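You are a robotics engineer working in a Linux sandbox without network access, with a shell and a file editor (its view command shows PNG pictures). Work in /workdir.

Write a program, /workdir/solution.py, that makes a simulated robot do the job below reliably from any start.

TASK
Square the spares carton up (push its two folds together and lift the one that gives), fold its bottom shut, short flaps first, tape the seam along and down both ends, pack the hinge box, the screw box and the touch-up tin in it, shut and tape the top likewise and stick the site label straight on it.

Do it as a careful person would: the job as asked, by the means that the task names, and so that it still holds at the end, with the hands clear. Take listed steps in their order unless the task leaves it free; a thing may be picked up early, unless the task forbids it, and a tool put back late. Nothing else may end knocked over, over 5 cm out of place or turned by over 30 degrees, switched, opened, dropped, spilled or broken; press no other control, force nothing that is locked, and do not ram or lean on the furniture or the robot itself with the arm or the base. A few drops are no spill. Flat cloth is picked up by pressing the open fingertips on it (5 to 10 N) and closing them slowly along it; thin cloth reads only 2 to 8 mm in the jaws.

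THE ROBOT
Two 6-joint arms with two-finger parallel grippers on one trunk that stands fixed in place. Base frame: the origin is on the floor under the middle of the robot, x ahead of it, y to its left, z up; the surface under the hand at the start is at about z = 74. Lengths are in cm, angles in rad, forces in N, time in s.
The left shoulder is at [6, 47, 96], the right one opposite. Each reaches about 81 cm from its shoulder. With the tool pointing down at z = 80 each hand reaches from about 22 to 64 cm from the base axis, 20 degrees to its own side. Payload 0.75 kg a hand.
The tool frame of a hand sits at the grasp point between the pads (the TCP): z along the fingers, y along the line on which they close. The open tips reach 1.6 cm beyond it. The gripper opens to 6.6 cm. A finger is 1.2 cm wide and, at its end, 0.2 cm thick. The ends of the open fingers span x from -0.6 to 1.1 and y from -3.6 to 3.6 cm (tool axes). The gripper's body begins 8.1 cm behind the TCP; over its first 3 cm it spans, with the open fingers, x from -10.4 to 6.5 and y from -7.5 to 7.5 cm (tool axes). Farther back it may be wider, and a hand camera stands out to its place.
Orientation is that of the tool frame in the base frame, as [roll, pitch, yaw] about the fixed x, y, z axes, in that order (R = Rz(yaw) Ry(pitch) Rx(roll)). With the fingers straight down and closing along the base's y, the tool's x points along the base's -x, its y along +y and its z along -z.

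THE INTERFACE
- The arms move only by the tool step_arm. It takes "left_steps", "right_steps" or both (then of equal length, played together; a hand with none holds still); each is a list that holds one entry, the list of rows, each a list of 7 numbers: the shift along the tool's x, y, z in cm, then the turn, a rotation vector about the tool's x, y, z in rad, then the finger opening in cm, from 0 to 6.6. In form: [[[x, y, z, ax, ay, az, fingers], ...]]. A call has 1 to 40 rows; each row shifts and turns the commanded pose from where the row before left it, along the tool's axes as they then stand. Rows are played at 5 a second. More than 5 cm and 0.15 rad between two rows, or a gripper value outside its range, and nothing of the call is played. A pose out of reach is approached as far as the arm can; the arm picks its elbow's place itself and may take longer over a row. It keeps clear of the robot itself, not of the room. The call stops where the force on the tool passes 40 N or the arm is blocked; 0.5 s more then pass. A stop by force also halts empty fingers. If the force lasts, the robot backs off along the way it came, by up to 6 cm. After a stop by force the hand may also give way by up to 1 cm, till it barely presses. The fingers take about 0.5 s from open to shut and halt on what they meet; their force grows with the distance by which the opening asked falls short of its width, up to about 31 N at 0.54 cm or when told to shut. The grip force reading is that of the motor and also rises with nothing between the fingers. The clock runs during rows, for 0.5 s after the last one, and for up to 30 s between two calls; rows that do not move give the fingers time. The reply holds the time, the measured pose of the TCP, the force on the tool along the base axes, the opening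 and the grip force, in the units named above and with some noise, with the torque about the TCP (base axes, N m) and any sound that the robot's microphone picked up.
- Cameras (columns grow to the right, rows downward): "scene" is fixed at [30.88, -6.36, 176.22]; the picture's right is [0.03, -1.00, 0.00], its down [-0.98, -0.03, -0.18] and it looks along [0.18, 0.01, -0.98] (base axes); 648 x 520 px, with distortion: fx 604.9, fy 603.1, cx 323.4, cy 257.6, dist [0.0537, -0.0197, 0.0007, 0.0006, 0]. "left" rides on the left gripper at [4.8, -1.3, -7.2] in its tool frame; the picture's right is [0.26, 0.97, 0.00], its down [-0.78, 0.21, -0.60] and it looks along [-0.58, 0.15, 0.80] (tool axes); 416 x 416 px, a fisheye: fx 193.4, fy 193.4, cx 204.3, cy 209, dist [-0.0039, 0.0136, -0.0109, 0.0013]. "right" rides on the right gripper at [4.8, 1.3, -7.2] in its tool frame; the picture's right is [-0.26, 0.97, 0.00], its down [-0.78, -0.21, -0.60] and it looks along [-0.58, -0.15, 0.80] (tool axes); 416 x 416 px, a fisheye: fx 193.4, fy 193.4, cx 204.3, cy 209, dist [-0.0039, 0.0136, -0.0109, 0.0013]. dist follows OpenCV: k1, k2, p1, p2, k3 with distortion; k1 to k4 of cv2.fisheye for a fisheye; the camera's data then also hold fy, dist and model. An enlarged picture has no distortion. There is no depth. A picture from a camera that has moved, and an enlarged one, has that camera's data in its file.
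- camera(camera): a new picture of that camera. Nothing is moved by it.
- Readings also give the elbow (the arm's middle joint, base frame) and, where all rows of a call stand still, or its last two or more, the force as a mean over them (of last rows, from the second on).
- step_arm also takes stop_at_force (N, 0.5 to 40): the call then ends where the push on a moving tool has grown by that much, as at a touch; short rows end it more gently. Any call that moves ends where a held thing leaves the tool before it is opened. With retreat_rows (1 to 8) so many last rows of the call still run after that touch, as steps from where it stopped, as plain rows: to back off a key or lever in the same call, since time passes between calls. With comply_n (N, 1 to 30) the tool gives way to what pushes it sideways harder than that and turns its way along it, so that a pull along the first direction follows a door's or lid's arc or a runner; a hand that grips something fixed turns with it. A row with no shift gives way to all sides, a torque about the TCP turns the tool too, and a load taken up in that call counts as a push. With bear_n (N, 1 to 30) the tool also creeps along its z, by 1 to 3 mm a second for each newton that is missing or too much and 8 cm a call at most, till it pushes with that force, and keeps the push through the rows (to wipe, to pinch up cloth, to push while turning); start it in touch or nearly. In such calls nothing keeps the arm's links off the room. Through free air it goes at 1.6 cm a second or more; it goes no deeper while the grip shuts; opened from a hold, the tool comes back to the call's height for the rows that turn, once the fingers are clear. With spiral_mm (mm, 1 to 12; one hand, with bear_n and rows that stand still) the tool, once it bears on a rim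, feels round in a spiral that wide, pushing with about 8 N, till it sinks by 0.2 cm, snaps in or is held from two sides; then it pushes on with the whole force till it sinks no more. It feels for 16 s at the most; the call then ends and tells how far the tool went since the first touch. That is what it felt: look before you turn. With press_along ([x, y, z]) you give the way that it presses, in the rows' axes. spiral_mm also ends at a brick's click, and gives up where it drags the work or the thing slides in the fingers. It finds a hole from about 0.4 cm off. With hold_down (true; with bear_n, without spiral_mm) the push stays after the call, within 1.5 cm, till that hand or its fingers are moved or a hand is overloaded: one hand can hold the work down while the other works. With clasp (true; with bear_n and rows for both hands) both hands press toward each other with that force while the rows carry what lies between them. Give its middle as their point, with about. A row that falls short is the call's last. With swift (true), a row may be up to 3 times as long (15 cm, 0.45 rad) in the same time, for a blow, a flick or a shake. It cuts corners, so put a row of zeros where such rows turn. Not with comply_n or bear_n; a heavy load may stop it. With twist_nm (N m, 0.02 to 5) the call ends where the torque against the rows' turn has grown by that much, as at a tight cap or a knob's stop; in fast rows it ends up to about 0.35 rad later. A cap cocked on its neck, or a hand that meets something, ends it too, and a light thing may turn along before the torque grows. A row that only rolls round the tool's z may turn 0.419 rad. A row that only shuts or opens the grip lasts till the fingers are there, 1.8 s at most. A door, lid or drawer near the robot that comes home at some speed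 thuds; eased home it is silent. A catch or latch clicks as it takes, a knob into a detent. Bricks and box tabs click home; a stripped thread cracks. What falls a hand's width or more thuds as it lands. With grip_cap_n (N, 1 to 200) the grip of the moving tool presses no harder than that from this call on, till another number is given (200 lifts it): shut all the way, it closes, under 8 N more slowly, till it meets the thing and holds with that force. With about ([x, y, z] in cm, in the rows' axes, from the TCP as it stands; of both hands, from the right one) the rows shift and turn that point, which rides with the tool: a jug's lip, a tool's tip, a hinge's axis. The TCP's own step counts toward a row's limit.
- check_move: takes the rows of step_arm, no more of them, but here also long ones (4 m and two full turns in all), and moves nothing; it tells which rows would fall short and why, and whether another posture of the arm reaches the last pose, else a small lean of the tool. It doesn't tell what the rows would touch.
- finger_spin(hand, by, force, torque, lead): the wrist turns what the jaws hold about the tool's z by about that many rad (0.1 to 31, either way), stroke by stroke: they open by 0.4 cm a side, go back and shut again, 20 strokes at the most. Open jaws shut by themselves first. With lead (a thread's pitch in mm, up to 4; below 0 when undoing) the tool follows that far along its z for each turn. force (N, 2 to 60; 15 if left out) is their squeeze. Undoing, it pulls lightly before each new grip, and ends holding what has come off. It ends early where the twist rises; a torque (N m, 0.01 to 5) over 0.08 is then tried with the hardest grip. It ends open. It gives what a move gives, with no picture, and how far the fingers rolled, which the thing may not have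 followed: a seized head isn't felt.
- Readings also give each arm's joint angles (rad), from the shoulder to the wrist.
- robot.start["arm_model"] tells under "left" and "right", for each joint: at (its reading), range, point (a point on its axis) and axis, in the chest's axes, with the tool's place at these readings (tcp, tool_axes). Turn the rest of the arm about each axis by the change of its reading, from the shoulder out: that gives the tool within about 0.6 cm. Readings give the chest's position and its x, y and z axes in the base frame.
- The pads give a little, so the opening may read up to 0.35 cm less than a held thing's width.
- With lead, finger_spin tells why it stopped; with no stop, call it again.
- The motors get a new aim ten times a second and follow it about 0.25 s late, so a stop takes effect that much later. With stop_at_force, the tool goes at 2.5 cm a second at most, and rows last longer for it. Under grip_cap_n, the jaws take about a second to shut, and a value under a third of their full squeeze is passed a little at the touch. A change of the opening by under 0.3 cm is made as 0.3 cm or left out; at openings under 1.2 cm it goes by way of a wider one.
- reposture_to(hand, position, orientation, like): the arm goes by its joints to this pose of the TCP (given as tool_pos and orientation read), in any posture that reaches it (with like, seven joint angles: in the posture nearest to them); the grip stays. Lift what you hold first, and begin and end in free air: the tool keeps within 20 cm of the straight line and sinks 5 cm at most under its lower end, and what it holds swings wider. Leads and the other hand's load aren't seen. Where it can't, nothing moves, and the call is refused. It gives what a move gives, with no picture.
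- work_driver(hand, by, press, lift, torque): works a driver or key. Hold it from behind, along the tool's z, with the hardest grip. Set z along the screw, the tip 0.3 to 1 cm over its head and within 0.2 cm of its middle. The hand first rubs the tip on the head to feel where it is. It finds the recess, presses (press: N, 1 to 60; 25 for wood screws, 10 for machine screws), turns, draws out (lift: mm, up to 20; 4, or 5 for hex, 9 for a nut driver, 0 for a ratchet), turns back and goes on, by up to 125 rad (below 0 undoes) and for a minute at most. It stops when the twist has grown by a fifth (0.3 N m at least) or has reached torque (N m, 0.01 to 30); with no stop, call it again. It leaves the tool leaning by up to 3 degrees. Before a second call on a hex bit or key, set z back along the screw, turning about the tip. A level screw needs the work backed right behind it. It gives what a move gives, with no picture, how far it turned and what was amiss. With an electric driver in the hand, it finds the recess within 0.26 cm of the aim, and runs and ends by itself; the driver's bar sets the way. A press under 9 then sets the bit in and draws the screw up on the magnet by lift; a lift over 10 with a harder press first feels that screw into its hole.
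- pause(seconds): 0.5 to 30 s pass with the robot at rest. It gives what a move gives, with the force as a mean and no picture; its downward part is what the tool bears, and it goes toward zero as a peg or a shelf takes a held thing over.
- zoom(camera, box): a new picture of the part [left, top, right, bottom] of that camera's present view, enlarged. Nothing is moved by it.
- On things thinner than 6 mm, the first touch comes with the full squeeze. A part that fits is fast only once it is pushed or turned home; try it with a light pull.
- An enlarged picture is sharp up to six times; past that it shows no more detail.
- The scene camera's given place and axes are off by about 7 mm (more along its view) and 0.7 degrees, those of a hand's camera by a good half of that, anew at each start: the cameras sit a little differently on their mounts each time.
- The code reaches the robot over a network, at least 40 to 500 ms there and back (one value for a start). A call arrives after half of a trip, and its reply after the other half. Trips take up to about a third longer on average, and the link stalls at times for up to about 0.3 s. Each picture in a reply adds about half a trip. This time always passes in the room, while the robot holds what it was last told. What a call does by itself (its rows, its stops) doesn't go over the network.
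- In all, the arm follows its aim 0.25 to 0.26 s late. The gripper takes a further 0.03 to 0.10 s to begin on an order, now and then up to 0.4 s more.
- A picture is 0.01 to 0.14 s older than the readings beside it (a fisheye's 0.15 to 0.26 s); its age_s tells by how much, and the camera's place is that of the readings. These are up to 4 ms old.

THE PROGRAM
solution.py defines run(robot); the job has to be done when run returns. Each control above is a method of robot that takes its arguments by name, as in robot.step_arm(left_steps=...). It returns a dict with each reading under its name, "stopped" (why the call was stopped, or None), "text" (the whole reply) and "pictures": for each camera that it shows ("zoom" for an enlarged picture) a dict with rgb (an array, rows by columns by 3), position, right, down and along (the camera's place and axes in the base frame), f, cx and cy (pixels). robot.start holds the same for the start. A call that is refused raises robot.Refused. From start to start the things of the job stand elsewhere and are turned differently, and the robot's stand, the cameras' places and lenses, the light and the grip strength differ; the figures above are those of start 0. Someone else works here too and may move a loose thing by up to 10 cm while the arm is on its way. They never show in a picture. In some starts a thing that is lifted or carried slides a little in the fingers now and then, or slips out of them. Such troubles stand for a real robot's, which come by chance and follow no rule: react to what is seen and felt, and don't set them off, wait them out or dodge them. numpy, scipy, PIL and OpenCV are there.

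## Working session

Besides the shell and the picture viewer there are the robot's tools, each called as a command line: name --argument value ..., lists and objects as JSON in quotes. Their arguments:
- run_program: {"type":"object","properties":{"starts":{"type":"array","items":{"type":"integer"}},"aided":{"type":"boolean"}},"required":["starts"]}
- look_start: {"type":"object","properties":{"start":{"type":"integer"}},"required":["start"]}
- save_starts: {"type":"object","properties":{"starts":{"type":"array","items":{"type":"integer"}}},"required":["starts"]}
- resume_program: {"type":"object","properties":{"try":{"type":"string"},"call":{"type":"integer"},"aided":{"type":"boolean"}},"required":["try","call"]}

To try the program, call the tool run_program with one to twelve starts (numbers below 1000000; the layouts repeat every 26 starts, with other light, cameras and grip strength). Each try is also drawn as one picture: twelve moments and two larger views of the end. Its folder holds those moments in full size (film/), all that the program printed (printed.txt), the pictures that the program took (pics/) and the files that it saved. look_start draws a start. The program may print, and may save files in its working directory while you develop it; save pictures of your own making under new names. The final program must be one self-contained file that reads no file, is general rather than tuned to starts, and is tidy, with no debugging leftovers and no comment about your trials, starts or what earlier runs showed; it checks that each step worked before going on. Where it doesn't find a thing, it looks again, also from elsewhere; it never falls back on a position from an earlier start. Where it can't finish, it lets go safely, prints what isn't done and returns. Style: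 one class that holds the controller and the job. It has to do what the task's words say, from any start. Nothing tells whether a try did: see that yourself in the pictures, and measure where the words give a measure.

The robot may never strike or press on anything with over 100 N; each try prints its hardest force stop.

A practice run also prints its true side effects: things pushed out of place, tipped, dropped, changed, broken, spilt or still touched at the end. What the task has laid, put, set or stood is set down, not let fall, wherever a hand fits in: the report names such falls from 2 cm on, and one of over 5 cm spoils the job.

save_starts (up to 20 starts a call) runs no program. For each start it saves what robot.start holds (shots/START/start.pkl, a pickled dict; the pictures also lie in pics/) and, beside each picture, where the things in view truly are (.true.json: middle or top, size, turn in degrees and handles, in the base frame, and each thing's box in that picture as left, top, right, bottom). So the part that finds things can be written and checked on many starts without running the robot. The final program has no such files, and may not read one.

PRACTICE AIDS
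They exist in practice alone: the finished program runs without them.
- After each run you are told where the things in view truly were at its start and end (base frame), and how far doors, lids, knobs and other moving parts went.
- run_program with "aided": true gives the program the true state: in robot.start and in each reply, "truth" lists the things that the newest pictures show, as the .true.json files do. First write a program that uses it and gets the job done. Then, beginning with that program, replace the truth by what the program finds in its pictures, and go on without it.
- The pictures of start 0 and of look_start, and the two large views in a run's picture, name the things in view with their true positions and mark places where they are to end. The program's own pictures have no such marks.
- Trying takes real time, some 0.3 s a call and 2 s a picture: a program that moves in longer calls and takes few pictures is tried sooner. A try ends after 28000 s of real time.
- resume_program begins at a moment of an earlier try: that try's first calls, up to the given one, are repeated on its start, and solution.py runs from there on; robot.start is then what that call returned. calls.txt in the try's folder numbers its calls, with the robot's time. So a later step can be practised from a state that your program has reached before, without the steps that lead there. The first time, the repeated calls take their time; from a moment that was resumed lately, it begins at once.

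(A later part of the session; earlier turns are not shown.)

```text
truly, at the start (base frame, cm): spares carton middle [54.9, -19.5, 74.2], turned -91.0 degrees; hinge box middle [45.2, 0.5, 75.8], turned -90.0 degrees; spares carton inside top [50.4, -19.5, 82.8], turned -91.0 degrees; screw box middle [47.3, 12.0, 75.9], turned -82.0 degrees; touch-up tin middle [57.3, 18.2, 76.0], turned -37.0 degrees; site label middle [63.1, 5.3, 81.5], turned -111.0 degrees; spares carton left bottom flap middle [45.9, -15.9, 74.9], turned to 0.0 degrees (shut 90.0, open 0.0); spares carton front bottom flap middle [45.5, -19.4, 74.2], turned to 0.0 degrees (shut 90.0, open 0.0); spares carton left wall middle [54.9, -16.0, 74.9], turned to 2.0 degrees (shut 90.0, open 0.0); spares carton back bottom flap middle [45.2, -36.4, 75.2], turned to 0.0 degrees (shut 90.0, open 0.0); label feeder middle [65.6, 4.4, 77.7], turned -111.0 degrees; spares carton back wall middle [54.6, -36.5, 75.2], turned to 178.0 degrees (shut 90.0, open 0.0); spares carton left top flap middle [63.9, -16.2, 74.9], turned to 0.0 degrees (shut 90.0, open 0.0); spares carton front top flap middle [64.3, -19.7, 74.2], turned to 0.0 degrees (shut 90.0, open 0.0)
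truly, at the end (base frame, cm): spares carton middle [39.3, -19.5, 79.2], turned 147.0 degrees; site label middle [46.8, -8.7, 84.5], turned -121.0 degrees; spares carton front top flap middle [41.6, -15.9, 84.3], turned to 90.1 degrees (shut 90.0, open 0.0); spares carton left top flap middle [50.3, -16.6, 83.9], turned to 90.0 degrees (shut 90.0, open 0.0); spares carton right top flap middle [37.3, -7.7, 83.9], turned to 90.0 degrees (shut 90.0, open 0.0); spares carton left wall middle [54.0, -18.8, 79.2], turned to 87.8 degrees (shut 90.0, open 0.0); spares carton back top flap middle [45.9, -8.3, 84.3], turned to 90.3 degrees (shut 90.0, open 0.0)
truly, parts that move: spares carton left bottom flap turns from 90 (shut) to 0 (open) degrees: 0 at the start, -17.6 to 136.2 on the way, 89.7 at the end; spares carton front bottom flap turns from 90 (shut) to 0 (open) degrees: 0 at the start, -0.7 to 90.3 on the way, 90 at the end; spares carton left wall turns from 90 (shut) to 0 (open) degrees: 2 at the start, 2 to 135 on the way, 87.8 at the end; spares carton back bottom flap turns from 90 (shut) to 0 (open) degrees: 0 at the start, -0.9 to 90.3 on the way, 90 at the end; spares carton back wall turns from 90 (shut) to 0 (open) degrees: 178 at the start, 45 to 178 on the way, 92.2 at the end; spares carton left top flap turns from 90 (shut) to 0 (open) degrees: 0 at the start, 0 to 129.8 on the way, 90 at the end; spares carton front top flap turns from 90 (shut) to 0 (open) degrees: 0 at the start, -7.9 to 90.3 on the way, 90.1 at the end; spares carton right bottom flap turns from 90 (shut) to 0 (open) degrees: -0 at the start, -18.5 to 135.2 on the way, 89.7 at the end
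The carton is packed, taped and labelled.

start 42: the program ran to its end; ended at 1486 s after 714 calls; force stops 0; side effects: site label is still touched; picture: runs/095_start42/film.png
truly, at the start (base frame, cm): spares carton middle [33.0, -15.0, 74.2], turned -53.0 degrees; hinge box middle [41.6, 27.8, 75.8], turned 26.0 degrees; spares carton inside top [29.5, -17.7, 82.8], turned -53.0 degrees; screw box middle [29.2, 3.8, 75.9], turned 88.0 degrees; touch-up tin middle [32.7, 12.1, 76.0], turned -63.0 degrees; site label middle [56.3, 9.8, 81.5], turned -58.0 degrees; spares carton left wall middle [30.9, -12.2, 74.9], turned to 2.0 degrees (shut 90.0, open 0.0); spares carton back wall middle [43.3, -28.6, 75.2], turned to 178.0 degrees (shut 90.0, open 0.0); spares carton front bottom flap middle [25.6, -20.7, 74.2], turned to 0.0 degrees (shut 90.0, open 0.0); spares carton left bottom flap middle [23.8, -17.6, 74.9], turned to 0.0 degrees (shut 90.0, open 0.0); spares carton back bottom flap middle [35.8, -34.2, 75.2], turned to 0.0 degrees (shut 90.0, open 0.0); spares carton front top flap middle [40.5, -9.4, 74.2], turned to 0.0 degrees (shut 90.0, open 0.0); spares carton left top flap middle [38.1, -6.8, 74.9], turned to 0.0 degrees (shut 90.0, open 0.0); spares carton back top flap middle [50.8, -22.9, 75.2], turned to 0.0 degrees (shut 90.0, open 0.0); label feeder middle [58.5, 11.2, 77.7], turned -58.0 degrees; red tape gun middle [40.3, -57.1, 76.9], turned 16.0 degrees
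truly, at the end (base frame, cm): spares carton middle [37.2, -19.1, 79.2], turned 150.0 degrees; site label middle [45.9, -4.5, 89.1], turned -80.0 degrees; spares carton back top flap middle [43.4, -7.6, 84.3], turned to 90.3 degrees (shut 90.0, open 0.0); spares carton right top flap middle [34.6, -7.5, 83.9], turned to 90.0 degrees (shut 90.0, open 0.0); spares carton front top flap middle [39.4, -15.3, 84.3], turned to 90.2 degrees (shut 90.0, open 0.0); spares carton back wall middle [45.6, -3.9, 79.2], turned to 91.2 degrees (shut 90.0, open 0.0); spares carton left top flap middle [48.2, -15.5, 83.9], turned to 90.0 degrees (shut 90.0, open 0.0); spares carton right wall middle [30.9, -5.4, 79.2], turned to 88.8 degrees (shut 90.0, open 0.0); spares carton left wall middle [52.0, -17.6, 79.2], turned to 88.8 degrees (shut 90.0, open 0.0); label feeder middle [58.5, 11.2, 77.7], turned -58.0 degrees; carton leaflet middle [81.5, -12.8, 87.3], turned -94.0 degrees
truly, parts that move: spares carton left wall turns from 90 (shut) to 0 (open) degrees: 2 at the start, 2 to 135 on the way, 88.8 at the end; spares carton back wall turns from 90 (shut) to 0 (open) degrees: 178 at the start, 45 to 178 on the way, 91.2 at the end; spares carton front bottom flap turns from 90 (shut) to 0 (open) degrees: 0 at the start, -3.8 to 90.3 on the way, 90 at the end; spares carton left bottom flap turns from 90 (shut) to 0 (open) degrees: 0 at the start, -16.3 to 137.1 on the way, 89.7 at the end; spares carton back bottom flap turns from 90 (shut) to 0 (open) degrees: 0 at the start, -1.3 to 90.3 on the way, 90 at the end; spares carton front top flap turns from 90 (shut) to 0 (open) degrees: 0 at the start, -8.1 to 90.3 on the way, 90.2 at the end; spares carton left top flap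 turns from 90 (shut) to 0 (open) degrees: 0 at the start, 0 to 129.7 on the way, 90 at the end; spares carton back top flap turns from 90 (shut) to 0 (open) degrees: 0 at the start, -1.3 to 90.3 on the way, 90.3 at the end

start 45: the program ran to its end; ended at 865 s after 386 calls; force stops 1, the hardest at 40 N; side effects: site carton left is still touched; site carton left top is still touched; site tape gun is still touched; picture: runs/095_start45/film.png
truly, at the start (base frame, cm): hinge box middle [38.9, 14.6, 75.8], turned -115.0 degrees; spares carton inside top [33.0, -17.3, 82.8], turned -106.0 degrees; screw box middle [39.3, 0.7, 75.9], turned -79.0 degrees; touch-up tin middle [28.7, 2.1, 76.0], turned 103.0 degrees; site label middle [51.7, 8.0, 81.5], turned -82.0 degrees; spares carton left wall middle [38.3, -15.1, 74.9], turned to 2.0 degrees (shut 90.0, open 0.0); spares carton left bottom flap middle [29.6, -12.7, 74.9], turned to 0.0 degrees (shut 90.0, open 0.0); spares carton front bottom flap middle [28.3, -15.9, 74.2], turned to 0.0 degrees (shut 90.0, open 0.0); spares carton left top flap middle [47.0, -17.5, 74.9], turned to 0.0 degrees (shut 90.0, open 0.0); spares carton front top flap middle [46.4, -21.0, 74.2], turned to 0.0 degrees (shut 90.0, open 0.0); spares carton back wall middle [32.7, -34.8, 75.2], turned to 178.0 degrees (shut 90.0, open 0.0); spares carton back bottom flap middle [23.7, -32.3, 75.2], turned to 0.0 degrees (shut 90.0, open 0.0); spares carton back top flap middle [41.8, -37.4, 75.2], turned to 0.0 degrees (shut 90.0, open 0.0); label feeder middle [54.3, 8.4, 77.7], turned -82.0 degrees
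truly, at the end (base frame, cm): spares carton middle [29.6, -11.4, 87.9], turned 1.0 degrees; hinge box middle [38.3, 35.5, 75.8], turned -180.0 degrees; spares carton inside top [29.4, -2.7, 92.3], turned 1.0 degrees; screw box middle [50.1, 25.3, 75.9], turned -90.0 degrees; touch-up tin middle [28.2, 25.5, 76.0], turned 103.0 degrees; site label middle [51.7, 8.0, 81.5], turned -82.0 degrees; red tape gun middle [57.3, -12.6, 92.7], turned 161.0 degrees; spares carton right bottom flap middle [37.5, -2.5, 92.7], turned to 89.8 degrees (shut 90.0, open 0.0); spares carton right wall middle [42.0, -2.5, 88.1], turned to 88.2 degrees (shut 90.0, open 0.0); spares carton back bottom flap middle [29.9, 1.7, 92.9], turned to 90.1 degrees (shut 90.0, open 0.0); spares carton front bottom flap middle [29.5, -7.1, 93.0], turned to 90.1 degrees (shut 90.0, open 0.0); spares carton back wall middle [29.9, 6.0, 87.9], turned to 91.8 degrees (shut 90.0, open 0.0); spares carton left bottom flap middle [21.8, -2.9, 92.4], turned to 89.8 degrees (shut 90.0, open 0.0); spares carton right top flap middle [42.1, -2.6, 79.2], turned to -0.0 degrees (shut 90.0, open 0.0); spares carton back top flap middle [30.1, 5.9, 78.5], turned to 0.2 degrees (shut 90.0, open 0.0); spares carton left wall middle [17.6, -2.9, 87.6], turned to 88.2 degrees (shut 90.0, open 0.0)
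truly, parts that move: spares carton left wall turns from 90 (shut) to 0 (open) degrees: 2 at the start, 2 to 135 on the way, 88.2 at the end; spares carton left bottom flap turns from 90 (shut) to 0 (open) degrees: 0 at the start, -20.6 to 138.1 on the way, 89.8 at the end; spares carton front bottom flap turns from 90 (shut) to 0 (open) degrees: 0 at the start, -4.8 to 90.3 on the way, 90.1 at the end; spares carton left top flap turns from 90 (shut) to 0 (open) degrees: 0 at the start, 0 to 0.7 on the way, 0.7 at the end; spares carton front top flap turns from 90 (shut) to 0 (open) degrees: 0 at the start, -4.4 to 4.4 on the way, 0.6 at the end; spares carton back wall turns from 90 (shut) to 0 (open) degrees: 178 at the start, 45 to 178 on the way, 91.8 at the end; spares carton back bottom flap turns from 90 (shut) to 0 (open) degrees: 0 at the start, -0.5 to 90.3 on the way, 90.1 at the end; spares carton back top flap turns from 90 (shut) to 0 (open) degrees: 0 at the start, -3.1 to 7.2 on the way, 0.2 at the end

start 49: the program ran to its end; ended at 454 s after 224 calls; force stops 0; side effects: none; picture: runs/095_start49/film.png
truly, at the start (base frame, cm): hinge box middle [42.7, 7.1, 75.8], turned 93.0 degrees; spares carton inside top [48.6, -24.8, 82.8], turned -126.0 degrees; screw box middle [35.7, -7.7, 75.9], turned -65.0 degrees; touch-up tin middle [32.4, 5.1, 76.0], turned 14.0 degrees; site label middle [55.9, 1.4, 81.5], turned -95.0 degrees; spares carton back bottom flap middle [34.6, -35.6, 75.2], turned to 0.0 degrees (shut 90.0, open 0.0); spares carton front bottom flap middle [44.6, -21.9, 74.2], turned to 0.0 degrees (shut 90.0, open 0.0); spares carton left bottom flap middle [47.0, -19.2, 74.9], turned to 0.0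 degrees (shut 90.0, open 0.0); spares carton right bottom flap middle [32.8, -38.6, 74.5], turned to -0.0 degrees (shut 90.0, open 0.0); label feeder middle [58.5, 1.2, 77.7], turned -95.0 degrees; spares carton back wall middle [42.2, -41.1, 75.2], turned to 178.0 degrees (shut 90.0, open 0.0); spares carton left wall middle [54.3, -24.5, 74.9], turned to 2.0 degrees (shut 90.0, open 0.0); spares carton back top flap middle [49.8, -46.6, 75.2], turned to 0.0 degrees (shut 90.0, open 0.0); spares carton front top flap middle [59.8, -32.9, 74.2], turned to 0.0 degrees (shut 90.0, open 0.0); spares carton left top flap middle [61.5, -29.9, 74.9], turned to 0.0 degrees (shut 90.0, open 0.0)
truly, at the end (base frame, cm): hinge box middle [57.6, 23.2, 75.8], turned 0.0 degrees; spares carton inside top [41.0, -14.7, 82.8], turned -105.0 degrees; screw box middle [35.5, 25.9, 75.9], turned -90.0 degrees; touch-up tin middle [45.5, 25.4, 76.0], turned 14.0 degrees; site label middle [56.8, -2.9, 81.6], turned -111.0 degrees; spares carton back wall middle [41.1, -31.4, 80.1], turned to 161.2 degrees (shut 90.0, open 0.0); spares carton back bottom flap middle [32.0, -28.9, 80.0], turned to 0.0 degrees (shut 90.0, open 0.0); spares carton right wall middle [40.0, -35.3, 76.9], turned to 18.8 degrees (shut 90.0, open 0.0); spares carton right bottom flap middle [31.3, -32.9, 76.9], turned to 0.0 degrees (shut 90.0, open 0.0); spares carton back top flap middle [50.1, -33.9, 80.0], turned to 0.0 degrees (shut 90.0, open 0.0); spares carton right top flap middle [48.7, -37.6, 77.0], turned to 0.3 degrees (shut 90.0, open 0.0)
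truly, parts that move: spares carton back bottom flap turns from 90 (shut) to 0 (open) degrees: 0 at the start, 0 to 0 on the way, 0 at the end; spares carton front bottom flap turns from 90 (shut) to 0 (open) degrees: 0 at the start, 0 to 0.1 on the way, 0 at the end; spares carton left bottom flap turns from 90 (shut) to 0 (open) degrees: 0 at the start, 0 to 0.4 on the way, 0.4 at the end; spares carton right bottom flap turns from 90 (shut) to 0 (open) degrees: -0 at the start, -0 to -0 on the way, 0 at the end; spares carton back wall turns from 90 (shut) to 0 (open) degrees: 178 at the start, 57.7 to 178 on the way, 161.2 at the end; spares carton left wall turns from 90 (shut) to 0 (open) degrees: 2 at the start, 2 to 122.3 on the way, 18.8 at the end; spares carton back top flap turns from 90 (shut) to 0 (open) degrees: 0 at the start, 0 to 0 on the way, 0 at the end; spares carton front top flap turns from 90 (shut) to 0 (open) degrees: 0 at the start, 0 to 0.3 on the way, 0 at the end
Stopping, as the work is out of reach. Not done: square the carton up, stand it bottom up, fold the short bottom flaps, shut and tape the bottom, turn it over, pack the hinge box, pack the screw box, pack the tin, fold the short top flaps, shut and tape the top, peel the label off, stick it on.

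start 63: the program ran to its end; ended at 707 s after 315 calls; force stops 0; side effects: none; picture: runs/095_start63/film.png
truly, at the start (base frame, cm): hinge box middle [43.4, 10.5, 75.8], turned 118.0 degrees; spares carton inside top [39.7, -15.2, 82.8], turned -102.0 degrees; screw box middle [31.7, 4.6, 75.9], turned 148.0 degrees; touch-up tin middle [32.2, 16.3, 76.0], turned 82.0 degrees; site label middle [62.6, 4.6, 81.5], turned -55.0 degrees; spares carton left bottom flap middle [36.0, -10.9, 74.9], turned to 0.0 degrees (shut 90.0, open 0.0); spares carton front bottom flap middle [34.8, -14.2, 74.2], turned to 0.0 degrees (shut 90.0, open 0.0); spares carton back bottom flap middle [31.3, -30.8, 75.2], turned to 0.0 degrees (shut 90.0, open 0.0); spares carton left wall middle [44.7, -12.7, 74.9], turned to 2.0 degrees (shut 90.0, open 0.0); spares carton right bottom flap middle [30.9, -34.3, 74.5], turned to -0.0 degrees (shut 90.0, open 0.0); spares carton back wall middle [40.5, -32.8, 75.2], turned to 178.0 degrees (shut 90.0, open 0.0); spares carton right wall middle [39.7, -36.2, 74.5], turned to 2.0 degrees (shut 90.0, open 0.0); spares carton left top flap middle [53.5, -14.6, 74.9], turned to 0.0 degrees (shut 90.0, open 0.0); spares carton front top flap middle [53.2, -18.1, 74.2], turned to 0.0 degrees (shut 90.0, open 0.0); spares carton back top flap middle [49.7, -34.7, 75.2], turned to 0.0 degrees (shut 90.0, open 0.0); label feeder middle [64.7, 6.1, 77.7], turned -55.0 degrees
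truly, at the end (base frame, cm): spares carton middle [31.0, -17.6, 87.6], turned -35.0 degrees; hinge box middle [57.5, 25.4, 75.8], turned 0.0 degrees; spares carton inside top [36.0, -10.5, 92.1], turned -35.0 degrees; screw box middle [31.1, 27.4, 75.9], turned 1.0 degrees; touch-up tin middle [41.1, 31.1, 76.0], turned 82.0 degrees; site label middle [62.6, 4.6, 81.5], turned -55.0 degrees; spares carton back wall middle [41.4, -3.7, 87.6], turned to 91.8 degrees (shut 90.0, open 0.0); spares carton back bottom flap middle [38.9, -7.2, 92.7], turned to 90.3 degrees (shut 90.0, open 0.0); spares carton left bottom flap middle [29.7, -6.2, 92.3], turned to 90.0 degrees (shut 90.0, open 0.0); spares carton left wall middle [26.2, -3.6, 87.6], turned to 88.2 degrees (shut 90.0, open 0.0); spares carton left top flap middle [26.2, -3.6, 78.7], turned to -0.0 degrees (shut 90.0, open 0.0); spares carton right bottom flap middle [42.7, -15.1, 92.3], turned to 90.0 degrees (shut 90.0, open 0.0); spares carton front bottom flap middle [33.5, -14.0, 92.7], turned to 90.2 degrees (shut 90.0, open 0.0); spares carton right wall middle [46.1, -17.6, 87.6], turned to 88.2 degrees (shut 90.0, open 0.0); spares carton right top flap middle [46.1, -17.7, 78.7], turned to 0.0 degrees (shut 90.0, open 0.0); spares carton front top flap middle [31.0, -17.5, 78.3], turned to 0.6 degrees (shut 90.0, open 0.0)
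truly, parts that move: spares carton left bottom flap turns from 90 (shut) to 0 (open) degrees: 0 at the start, -16.9 to 138 on the way, 90 at the end; spares carton front bottom flap turns from 90 (shut) to 0 (open) degrees: 0 at the start, -3.8 to 90.3 on the way, 90.2 at the end; spares carton back bottom flap turns from 90 (shut) to 0 (open) degrees: 0 at the start, -1.4 to 90.3 on the way, 90.3 at the end; spares carton left wall turns from 90 (shut) to 0 (open) degrees: 2 at the start, 2 to 135 on the way, 88.2 at the end; spares carton right bottom flap turns from 90 (shut) to 0 (open) degrees: -0 at the start, -20.4 to 137.7 on the way, 90 at the end; spares carton back wall turns from 90 (shut) to 0 (open) degrees: 178 at the start, 45 to 178 on the way, 91.8 at the end; spares carton right wall turns from 90 (shut) to 0 (open) degrees: 2 at the start, 2 to 91.8 on the way, 88.2 at the end; spares carton left top flap turns from 90 (shut) to 0 (open) degrees: 0 at the start, 0 to 0 on the way, -0 at the end

start 70: the program ran to its end; ended at 399 s after 198 calls; force stops 2, the hardest at 53 N; side effects: none; picture: runs/095_start70/film.png
truly, at the start (base frame, cm): spares carton middle [41.3, -12.3, 74.2], turned -54.0 degrees; hinge box middle [45.1, 16.9, 75.8], turned -96.0 degrees; spares carton inside top [37.7, -14.9, 82.8], turned -54.0 degrees; screw box middle [34.3, 11.7, 75.9], turned -124.0 degrees; touch-up tin middle [33.2, 21.3, 76.0], turned -146.0 degrees; site label middle [58.2, 20.2, 81.5], turned -95.0 degrees; spares carton left bottom flap middle [31.9, -14.8, 74.9], turned to 0.0 degrees (shut 90.0, open 0.0); spares carton front bottom flap middle [33.7, -17.8, 74.2], turned to 0.0 degrees (shut 90.0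, open 0.0); spares carton left wall middle [39.2, -9.5, 74.9], turned to 2.0 degrees (shut 90.0, open 0.0); spares carton left top flap middle [46.4, -4.1, 74.9], turned to 0.0 degrees (shut 90.0, open 0.0); spares carton front top flap middle [48.8, -6.7, 74.2], turned to 0.0 degrees (shut 90.0, open 0.0); spares carton back bottom flap middle [43.7, -31.5, 75.2], turned to 0.0 degrees (shut 90.0, open 0.0); spares carton back wall middle [51.3, -26.0, 75.2], turned to 178.0 degrees (shut 90.0, open 0.0); spares carton back top flap middle [58.9, -20.4, 75.2], turned to 0.0 degrees (shut 90.0, open 0.0); label feeder middle [60.8, 20.0, 77.7], turned -95.0 degrees
truly, at the end (base frame, cm): hinge box middle [44.8, 31.7, 75.8], turned 0.0 degrees; spares carton inside top [43.2, 5.7, 82.8], turned -108.0 degrees; screw box middle [31.1, 33.5, 75.9], turned 1.0 degrees; touch-up tin middle [40.6, 41.8, 76.0], turned -146.0 degrees; site label middle [59.0, 21.1, 81.5], turned -77.0 degrees; red tape gun middle [44.6, -53.1, 76.9], turned -5.0 degrees; spares carton right wall middle [41.1, -14.9, 76.8], turned to 18.0 degrees (shut 90.0, open 0.0)
truly, parts that move: spares carton left bottom flap turns from 90 (shut) to 0 (open) degrees: 0 at the start, 0 to 0 on the way, 0 at the end; spares carton front bottom flap turns from 90 (shut) to 0 (open) degrees: 0 at the start, 0 to 1.2 on the way, 1 at the end; spares carton left wall turns from 90 (shut) to 0 (open) degrees: 2 at the start, 2 to 87.6 on the way, 18 at the end; spares carton left top flap turns from 90 (shut) to 0 (open) degrees: 0 at the start, 0 to 0 on the way, 0 at the end; spares carton front top flap turns from 90 (shut) to 0 (open) degrees: 0 at the start, 0 to 0.3 on the way, 0.2 at the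 end; spares carton back bottom flap turns from 90 (shut) to 0 (open) degrees: 0 at the start, 0 to 0 on the way, 0 at the end; spares carton back wall turns from 90 (shut) to 0 (open) degrees: 178 at the start, 92.4 to 178 on the way, 162 at the end; spares carton back top flap turns from 90 (shut) to 0 (open) degrees: 0 at the start, 0 to 0 on the way, 0 at the end
Stopping, as a move ended early: stopped in row 7 (left hand): the force on the tool passed its limit at 44 N (the readings are from after the stop); the commanded pose is now the measured one. Not done: square the carton up, stand it bottom up, fold the short bottom flaps, shut and tape the bottom, turn it over, pack the hinge box, pack the screw box, pack the tin, fold the short top flaps, shut and tape the top, peel the label off, stick it on.

start 41: the program ran to its end; ended at 596 s after 265 calls; force stops 2, the hardest at 51 N; side effects: none; picture: runs/095_start41/film.png
truly, at the start (base frame, cm): spares carton middle [47.0, -7.5, 74.2], turned -85.0 degrees; hinge box middle [44.3, 14.7, 75.8], turned 9.0 degrees; spares carton inside top [42.6, -7.9, 82.8], turned -85.0 degrees; screw box middle [46.6, 26.7, 75.9], turned 173.0 degrees; touch-up tin middle [30.2, 13.4, 76.0], turned 10.0 degrees; site label middle [61.9, 16.9, 81.5], turned -109.0 degrees; spares carton left bottom flap middle [37.8, -4.8, 74.9], turned to 0.0 degrees (shut 90.0, open 0.0); spares carton front bottom flap middle [37.7, -8.3, 74.2], turned to 0.0 degrees (shut 90.0, open 0.0); spares carton back bottom flap middle [39.1, -25.2, 75.2], turned to 0.0 degrees (shut 90.0, open 0.0); spares carton left wall middle [46.7, -4.0, 74.9], turned to 2.0 degrees (shut 90.0, open 0.0); spares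 carton back wall middle [48.5, -24.4, 75.2], turned to 178.0 degrees (shut 90.0, open 0.0); spares carton left top flap middle [55.7, -3.2, 74.9], turned to 0.0 degrees (shut 90.0, open 0.0); spares carton front top flap middle [56.4, -6.7, 74.2], turned to 0.0 degrees (shut 90.0, open 0.0); spares carton back top flap middle [57.8, -23.6, 75.2], turned to 0.0 degrees (shut 90.0, open 0.0); label feeder middle [64.4, 16.1, 77.7], turned -109.0 degrees; red tape gun middle [46.2, -47.6, 76.9], turned 31.0 degrees
truly, at the end (base frame, cm): spares carton middle [47.6, 1.1, 74.2], turned -114.0 degrees; hinge box middle [35.8, 28.9, 75.8], turned 91.0 degrees; spares carton inside top [43.5, 2.9, 82.8], turned -114.0 degrees; screw box middle [47.9, 30.9, 75.9], turned -90.0 degrees; touch-up tin middle [31.7, 42.9, 76.0], turned 11.0 degrees; site label middle [63.1, 14.6, 81.5], turned -108.0 degrees; red tape gun middle [46.2, -47.7, 76.9], turned 31.0 degrees; spares carton right wall middle [40.0, -16.4, 79.1], turned to 35.2 degrees (shut 90.0, open 0.0); spares carton back wall middle [42.0, -11.6, 84.4], turned to 144.8 degrees (shut 90.0, open 0.0); spares carton right top flap middle [48.2, -19.9, 79.2], turned to 0.9 degrees (shut 90.0, open 0.0); spares carton back top flap middle [50.6, -15.3, 84.4], turned to 0.1 degrees (shut 90.0, open 0.0); spares carton right bottom flap middle [31.7, -12.8, 79.1], turned to -0.0 degrees (shut 90.0, open 0.0); spares carton back bottom flap middle [33.4, -7.9, 84.4], turned to 0.1 degrees (shut 90.0, open 0.0)
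truly, parts that move: spares carton left bottom flap turns from 90 (shut) to 0 (open) degrees: 0 at the start, 0 to 0.3 on the way, 0.3 at the end; spares carton front bottom flap turns from 90 (shut) to 0 (open) degrees: 0 at the start, 0 to 0.3 on the way, 0.3 at the end; spares carton back bottom flap turns from 90 (shut) to 0 (open) degrees: 0 at the start, 0 to 0.1 on the way, 0.1 at the end; spares carton left wall turns from 90 (shut) to 0 (open) degrees: 2 at the start, 2 to 99.9 on the way, 35.2 at the end; spares carton back wall turns from 90 (shut) to 0 (open) degrees: 178 at the start, 80.1 to 178 on the way, 144.8 at the end; spares carton left top flap turns from 90 (shut) to 0 (open) degrees: 0 at the start, 0 to 4.1 on the way, 1 at the end; spares carton front top flap turns from 90 (shut) to 0 (open) degrees: 0 at the start, 0 to 0.1 on the way, 0 at the end; spares carton back top flap turns from 90 (shut) to 0 (open) degrees: 0 at the start, 0 to 0.1 on the way, 0.1 at the end
Stopping, as a move ended early: stopped in row 5 (left hand): the force on the tool passed its limit at 41 N (the readings are from after the stop); the commanded pose is now the measured one. Not done: square the carton up, stand it bottom up, fold the short bottom flaps, shut and tape the bottom, turn it over, pack the hinge box, pack the screw box, pack the tin, fold the short top flaps, shut and tape the top, peel the label off, stick it on.

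start 28: the program ran to its end; ended at 342 s after 166 calls; force stops 3, the hardest at 58 N; side effects: none; picture: runs/095_start28/film.png
truly, at the start (base frame, cm): spares carton middle [35.9, -10.1, 74.2], turned -82.0 degrees; hinge box middle [44.5, 35.7, 75.8], turned 156.0 degrees; spares carton inside top [31.5, -10.7, 82.8], turned -82.0 degrees; screw box middle [32.9, 20.2, 75.9], turned -94.0 degrees; touch-up tin middle [55.7, 9.8, 76.0], turned 86.0 degrees; site label middle [53.5, 21.7, 81.5], turned -96.0 degrees; label feeder middle [56.1, 21.4, 77.7], turned -96.0 degrees; spares carton left bottom flap middle [26.6, -7.8, 74.9], turned to 0.0 degrees (shut 90.0, open 0.0); spares carton left wall middle [35.5, -6.6, 74.9], turned to 2.0 degrees (shut 90.0, open 0.0); spares carton front bottom flap middle [26.6, -11.4, 74.2], turned to 0.0 degrees (shut 90.0, open 0.0); spares carton left top flap middle [44.4, -5.5, 74.9], turned to 0.0 degrees (shut 90.0, open 0.0); spares carton front top flap middle [45.2, -8.9, 74.2], turned to 0.0 degrees (shut 90.0, open 0.0); spares carton back bottom flap middle [28.9, -28.2, 75.2], turned to 0.0 degrees (shut 90.0, open 0.0); spares carton back wall middle [38.2, -27.0, 75.2], turned to 178.0 degrees (shut 90.0, open 0.0); spares carton back top flap middle [47.5, -25.7, 75.2], turned to 0.0 degrees (shut 90.0, open 0.0)
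truly, at the end (base frame, cm): hinge box middle [44.5, 35.7, 75.8], turned 156.0 degrees; spares carton inside top [39.1, 5.9, 82.8], turned -104.0 degrees; screw box middle [32.8, 27.8, 75.9], turned -90.0 degrees; touch-up tin middle [58.4, 35.7, 76.0], turned 85.0 degrees; site label middle [53.9, 21.2, 81.5], turned -93.0 degrees; spares carton left wall middle [44.6, 10.0, 79.6], turned to 36.7 degrees (shut 90.0, open 0.0); spares carton left bottom flap middle [35.9, 12.2, 79.6], turned to 0.0 degrees (shut 90.0, open 0.0); spares carton right wall middle [38.9, -13.5, 79.3], turned to 36.7 degrees (shut 90.0, open 0.0); label feeder middle [56.5, 21.1, 77.7], turned -93.0 degrees; spares carton left top flap middle [53.4, 7.9, 79.5], turned to 1.4 degrees (shut 90.0, open 0.0); spares carton right bottom flap middle [30.2, -11.4, 79.3], turned to -0.0 degrees (shut 90.0, open 0.0); spares carton back wall middle [40.2, -8.3, 84.7], turned to 143.3 degrees (shut 90.0, open 0.0); spares carton right top flap middle [47.7, -15.6, 79.4], turned to 1.3 degrees (shut 90.0, open 0.0); spares carton back bottom flap middle [31.1, -6.1, 84.7], turned to 0.0 degrees (shut 90.0, open 0.0); spares carton front bottom flap middle [34.3, 7.1, 74.3], turned to 1.1 degrees (shut 90.0, open 0.0); spares carton back top flap middle [49.3, -10.6, 84.7], turned to 0.1 degrees (shut 90.0, open 0.0)
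truly, parts that move: spares carton left bottom flap turns from 90 (shut) to 0 (open) degrees: 0 at the start, 0 to 0 on the way, 0 at the end; spares carton left wall turns from 90 (shut) to 0 (open) degrees: 2 at the start, 2 to 90.1 on the way, 36.7 at the end; spares carton front bottom flap turns from 90 (shut) to 0 (open) degrees: 0 at the start, 0 to 1.2 on the way, 1.1 at the end; spares carton left top flap turns from 90 (shut) to 0 (open) degrees: 0 at the start, 0 to 1.6 on the way, 1.4 at the end; spares carton front top flap turns from 90 (shut) to 0 (open) degrees: 0 at the start, 0 to 0.1 on the way, 0.1 at the end; spares carton back bottom flap turns from 90 (shut) to 0 (open) degrees: 0 at the start, 0 to 0 on the way, 0 at the end; spares carton back wall turns from 90 (shut) to 0 (open) degrees: 178 at the start, 89.9 to 178 on the way, 143.3 at the end; spares carton back top flap turns from 90 (shut) to 0 (open) degrees: 0 at the start, 0 to 0.1 on the way, 0.1 at the end

start 47: the program ran to its end; ended at 346 s after 166 calls; force stops 3, the hardest at 44 N; side effects: none; picture: runs/095_start47/film.png
truly, at the start (base frame, cm): hinge box middle [43.1, 3.4, 75.8], turned 21.0 degrees; spares carton inside top [40.5, -16.5, 82.8], turned -90.0 degrees; screw box middle [30.5, -0.3, 75.9], turned -119.0 degrees; touch-up tin middle [29.7, 16.7, 76.0], turned 47.0 degrees; site label middle [55.5, 8.0, 81.5], turned -90.0 degrees; spares carton left bottom flap middle [36.0, -13.0, 74.9], turned to 0.0 degrees (shut 90.0, open 0.0); label feeder middle [58.1, 8.0, 77.7], turned -90.0 degrees; spares carton front bottom flap middle [35.6, -16.5, 74.2], turned to 0.0 degrees (shut 90.0, open 0.0); spares carton left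 wall middle [45.0, -13.0, 74.9], turned to 2.0 degrees (shut 90.0, open 0.0); spares carton back bottom flap middle [35.6, -33.5, 75.2], turned to 0.0 degrees (shut 90.0, open 0.0); spares carton left top flap middle [54.0, -13.0, 74.9], turned to 0.0 degrees (shut 90.0, open 0.0); spares carton back wall middle [45.0, -33.5, 75.2], turned to 178.0 degrees (shut 90.0, open 0.0); spares carton front top flap middle [54.4, -16.5, 74.2], turned to 0.0 degrees (shut 90.0, open 0.0); spares carton back top flap middle [54.4, -33.5, 75.2], turned to 0.0 degrees (shut 90.0, open 0.0)
truly, at the end (base frame, cm): hinge box middle [57.6, 25.3, 75.8], turned -1.0 degrees; spares carton inside top [39.7, -7.1, 82.8], turned -104.0 degrees; screw box middle [31.4, 27.6, 75.9], turned 0.0 degrees; touch-up tin middle [29.7, 16.7, 76.0], turned 47.0 degrees; site label middle [55.6, 7.9, 81.5], turned -89.0 degrees; spares carton left wall middle [45.4, -2.6, 80.2], turned to 41.6 degrees (shut 90.0, open 0.0); spares carton left bottom flap middle [36.7, -0.4, 80.2], turned to 0.0 degrees (shut 90.0, open 0.0); spares carton right wall middle [39.6, -26.2, 79.9], turned to 41.6 degrees (shut 90.0, open 0.0); spares carton left top flap middle [54.1, -4.8, 80.1], turned to 1.5 degrees (shut 90.0, open 0.0); spares carton right bottom flap middle [30.9, -24.0, 79.9], turned to 0.0 degrees (shut 90.0, open 0.0); label feeder middle [58.2, 8.0, 77.7], turned -89.0 degrees; spares carton back wall middle [41.0, -20.5, 85.8], turned to 138.4 degrees (shut 90.0, open 0.0); spares carton right top flap middle [48.4, -28.3, 79.9], turned to 0.7 degrees (shut 90.0, open 0.0); spares carton back bottom flap middle [31.9, -18.3, 85.8], turned to 0.1 degrees (shut 90.0, open 0.0); spares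 carton front bottom flap middle [34.9, -6.0, 74.2], turned to 0.6 degrees (shut 90.0, open 0.0); spares carton front top flap middle [53.2, -10.5, 74.2], turned to 0.2 degrees (shut 90.0, open 0.0)
truly, parts that move: spares carton left bottom flap turns from 90 (shut) to 0 (open) degrees: 0 at the start, 0 to 0 on the way, 0 at the end; spares carton front bottom flap turns from 90 (shut) to 0 (open) degrees: 0 at the start, 0 to 0.6 on the way, 0.6 at the end; spares carton left wall turns from 90 (shut) to 0 (open) degrees: 2 at the start, 2 to 114.8 on the way, 41.6 at the end; spares carton back bottom flap turns from 90 (shut) to 0 (open) degrees: 0 at the start, 0 to 0.1 on the way, 0.1 at the end; spares carton left top flap turns from 90 (shut) to 0 (open) degrees: 0 at the start, 0 to 3.2 on the way, 1.5 at the end; spares carton back wall turns from 90 (shut) to 0 (open) degrees: 178 at the start, 65.2 to 178 on the way, 138.4 at the end; spares carton front top flap turns from 90 (shut) to 0 (open) degrees: 0 at the start, 0 to 0.2 on the way, 0.2 at the end; spares carton back top flap turns from 90 (shut) to 0 (open) degrees: 0 at the start, 0 to 0 on the way, 0 at the end
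```

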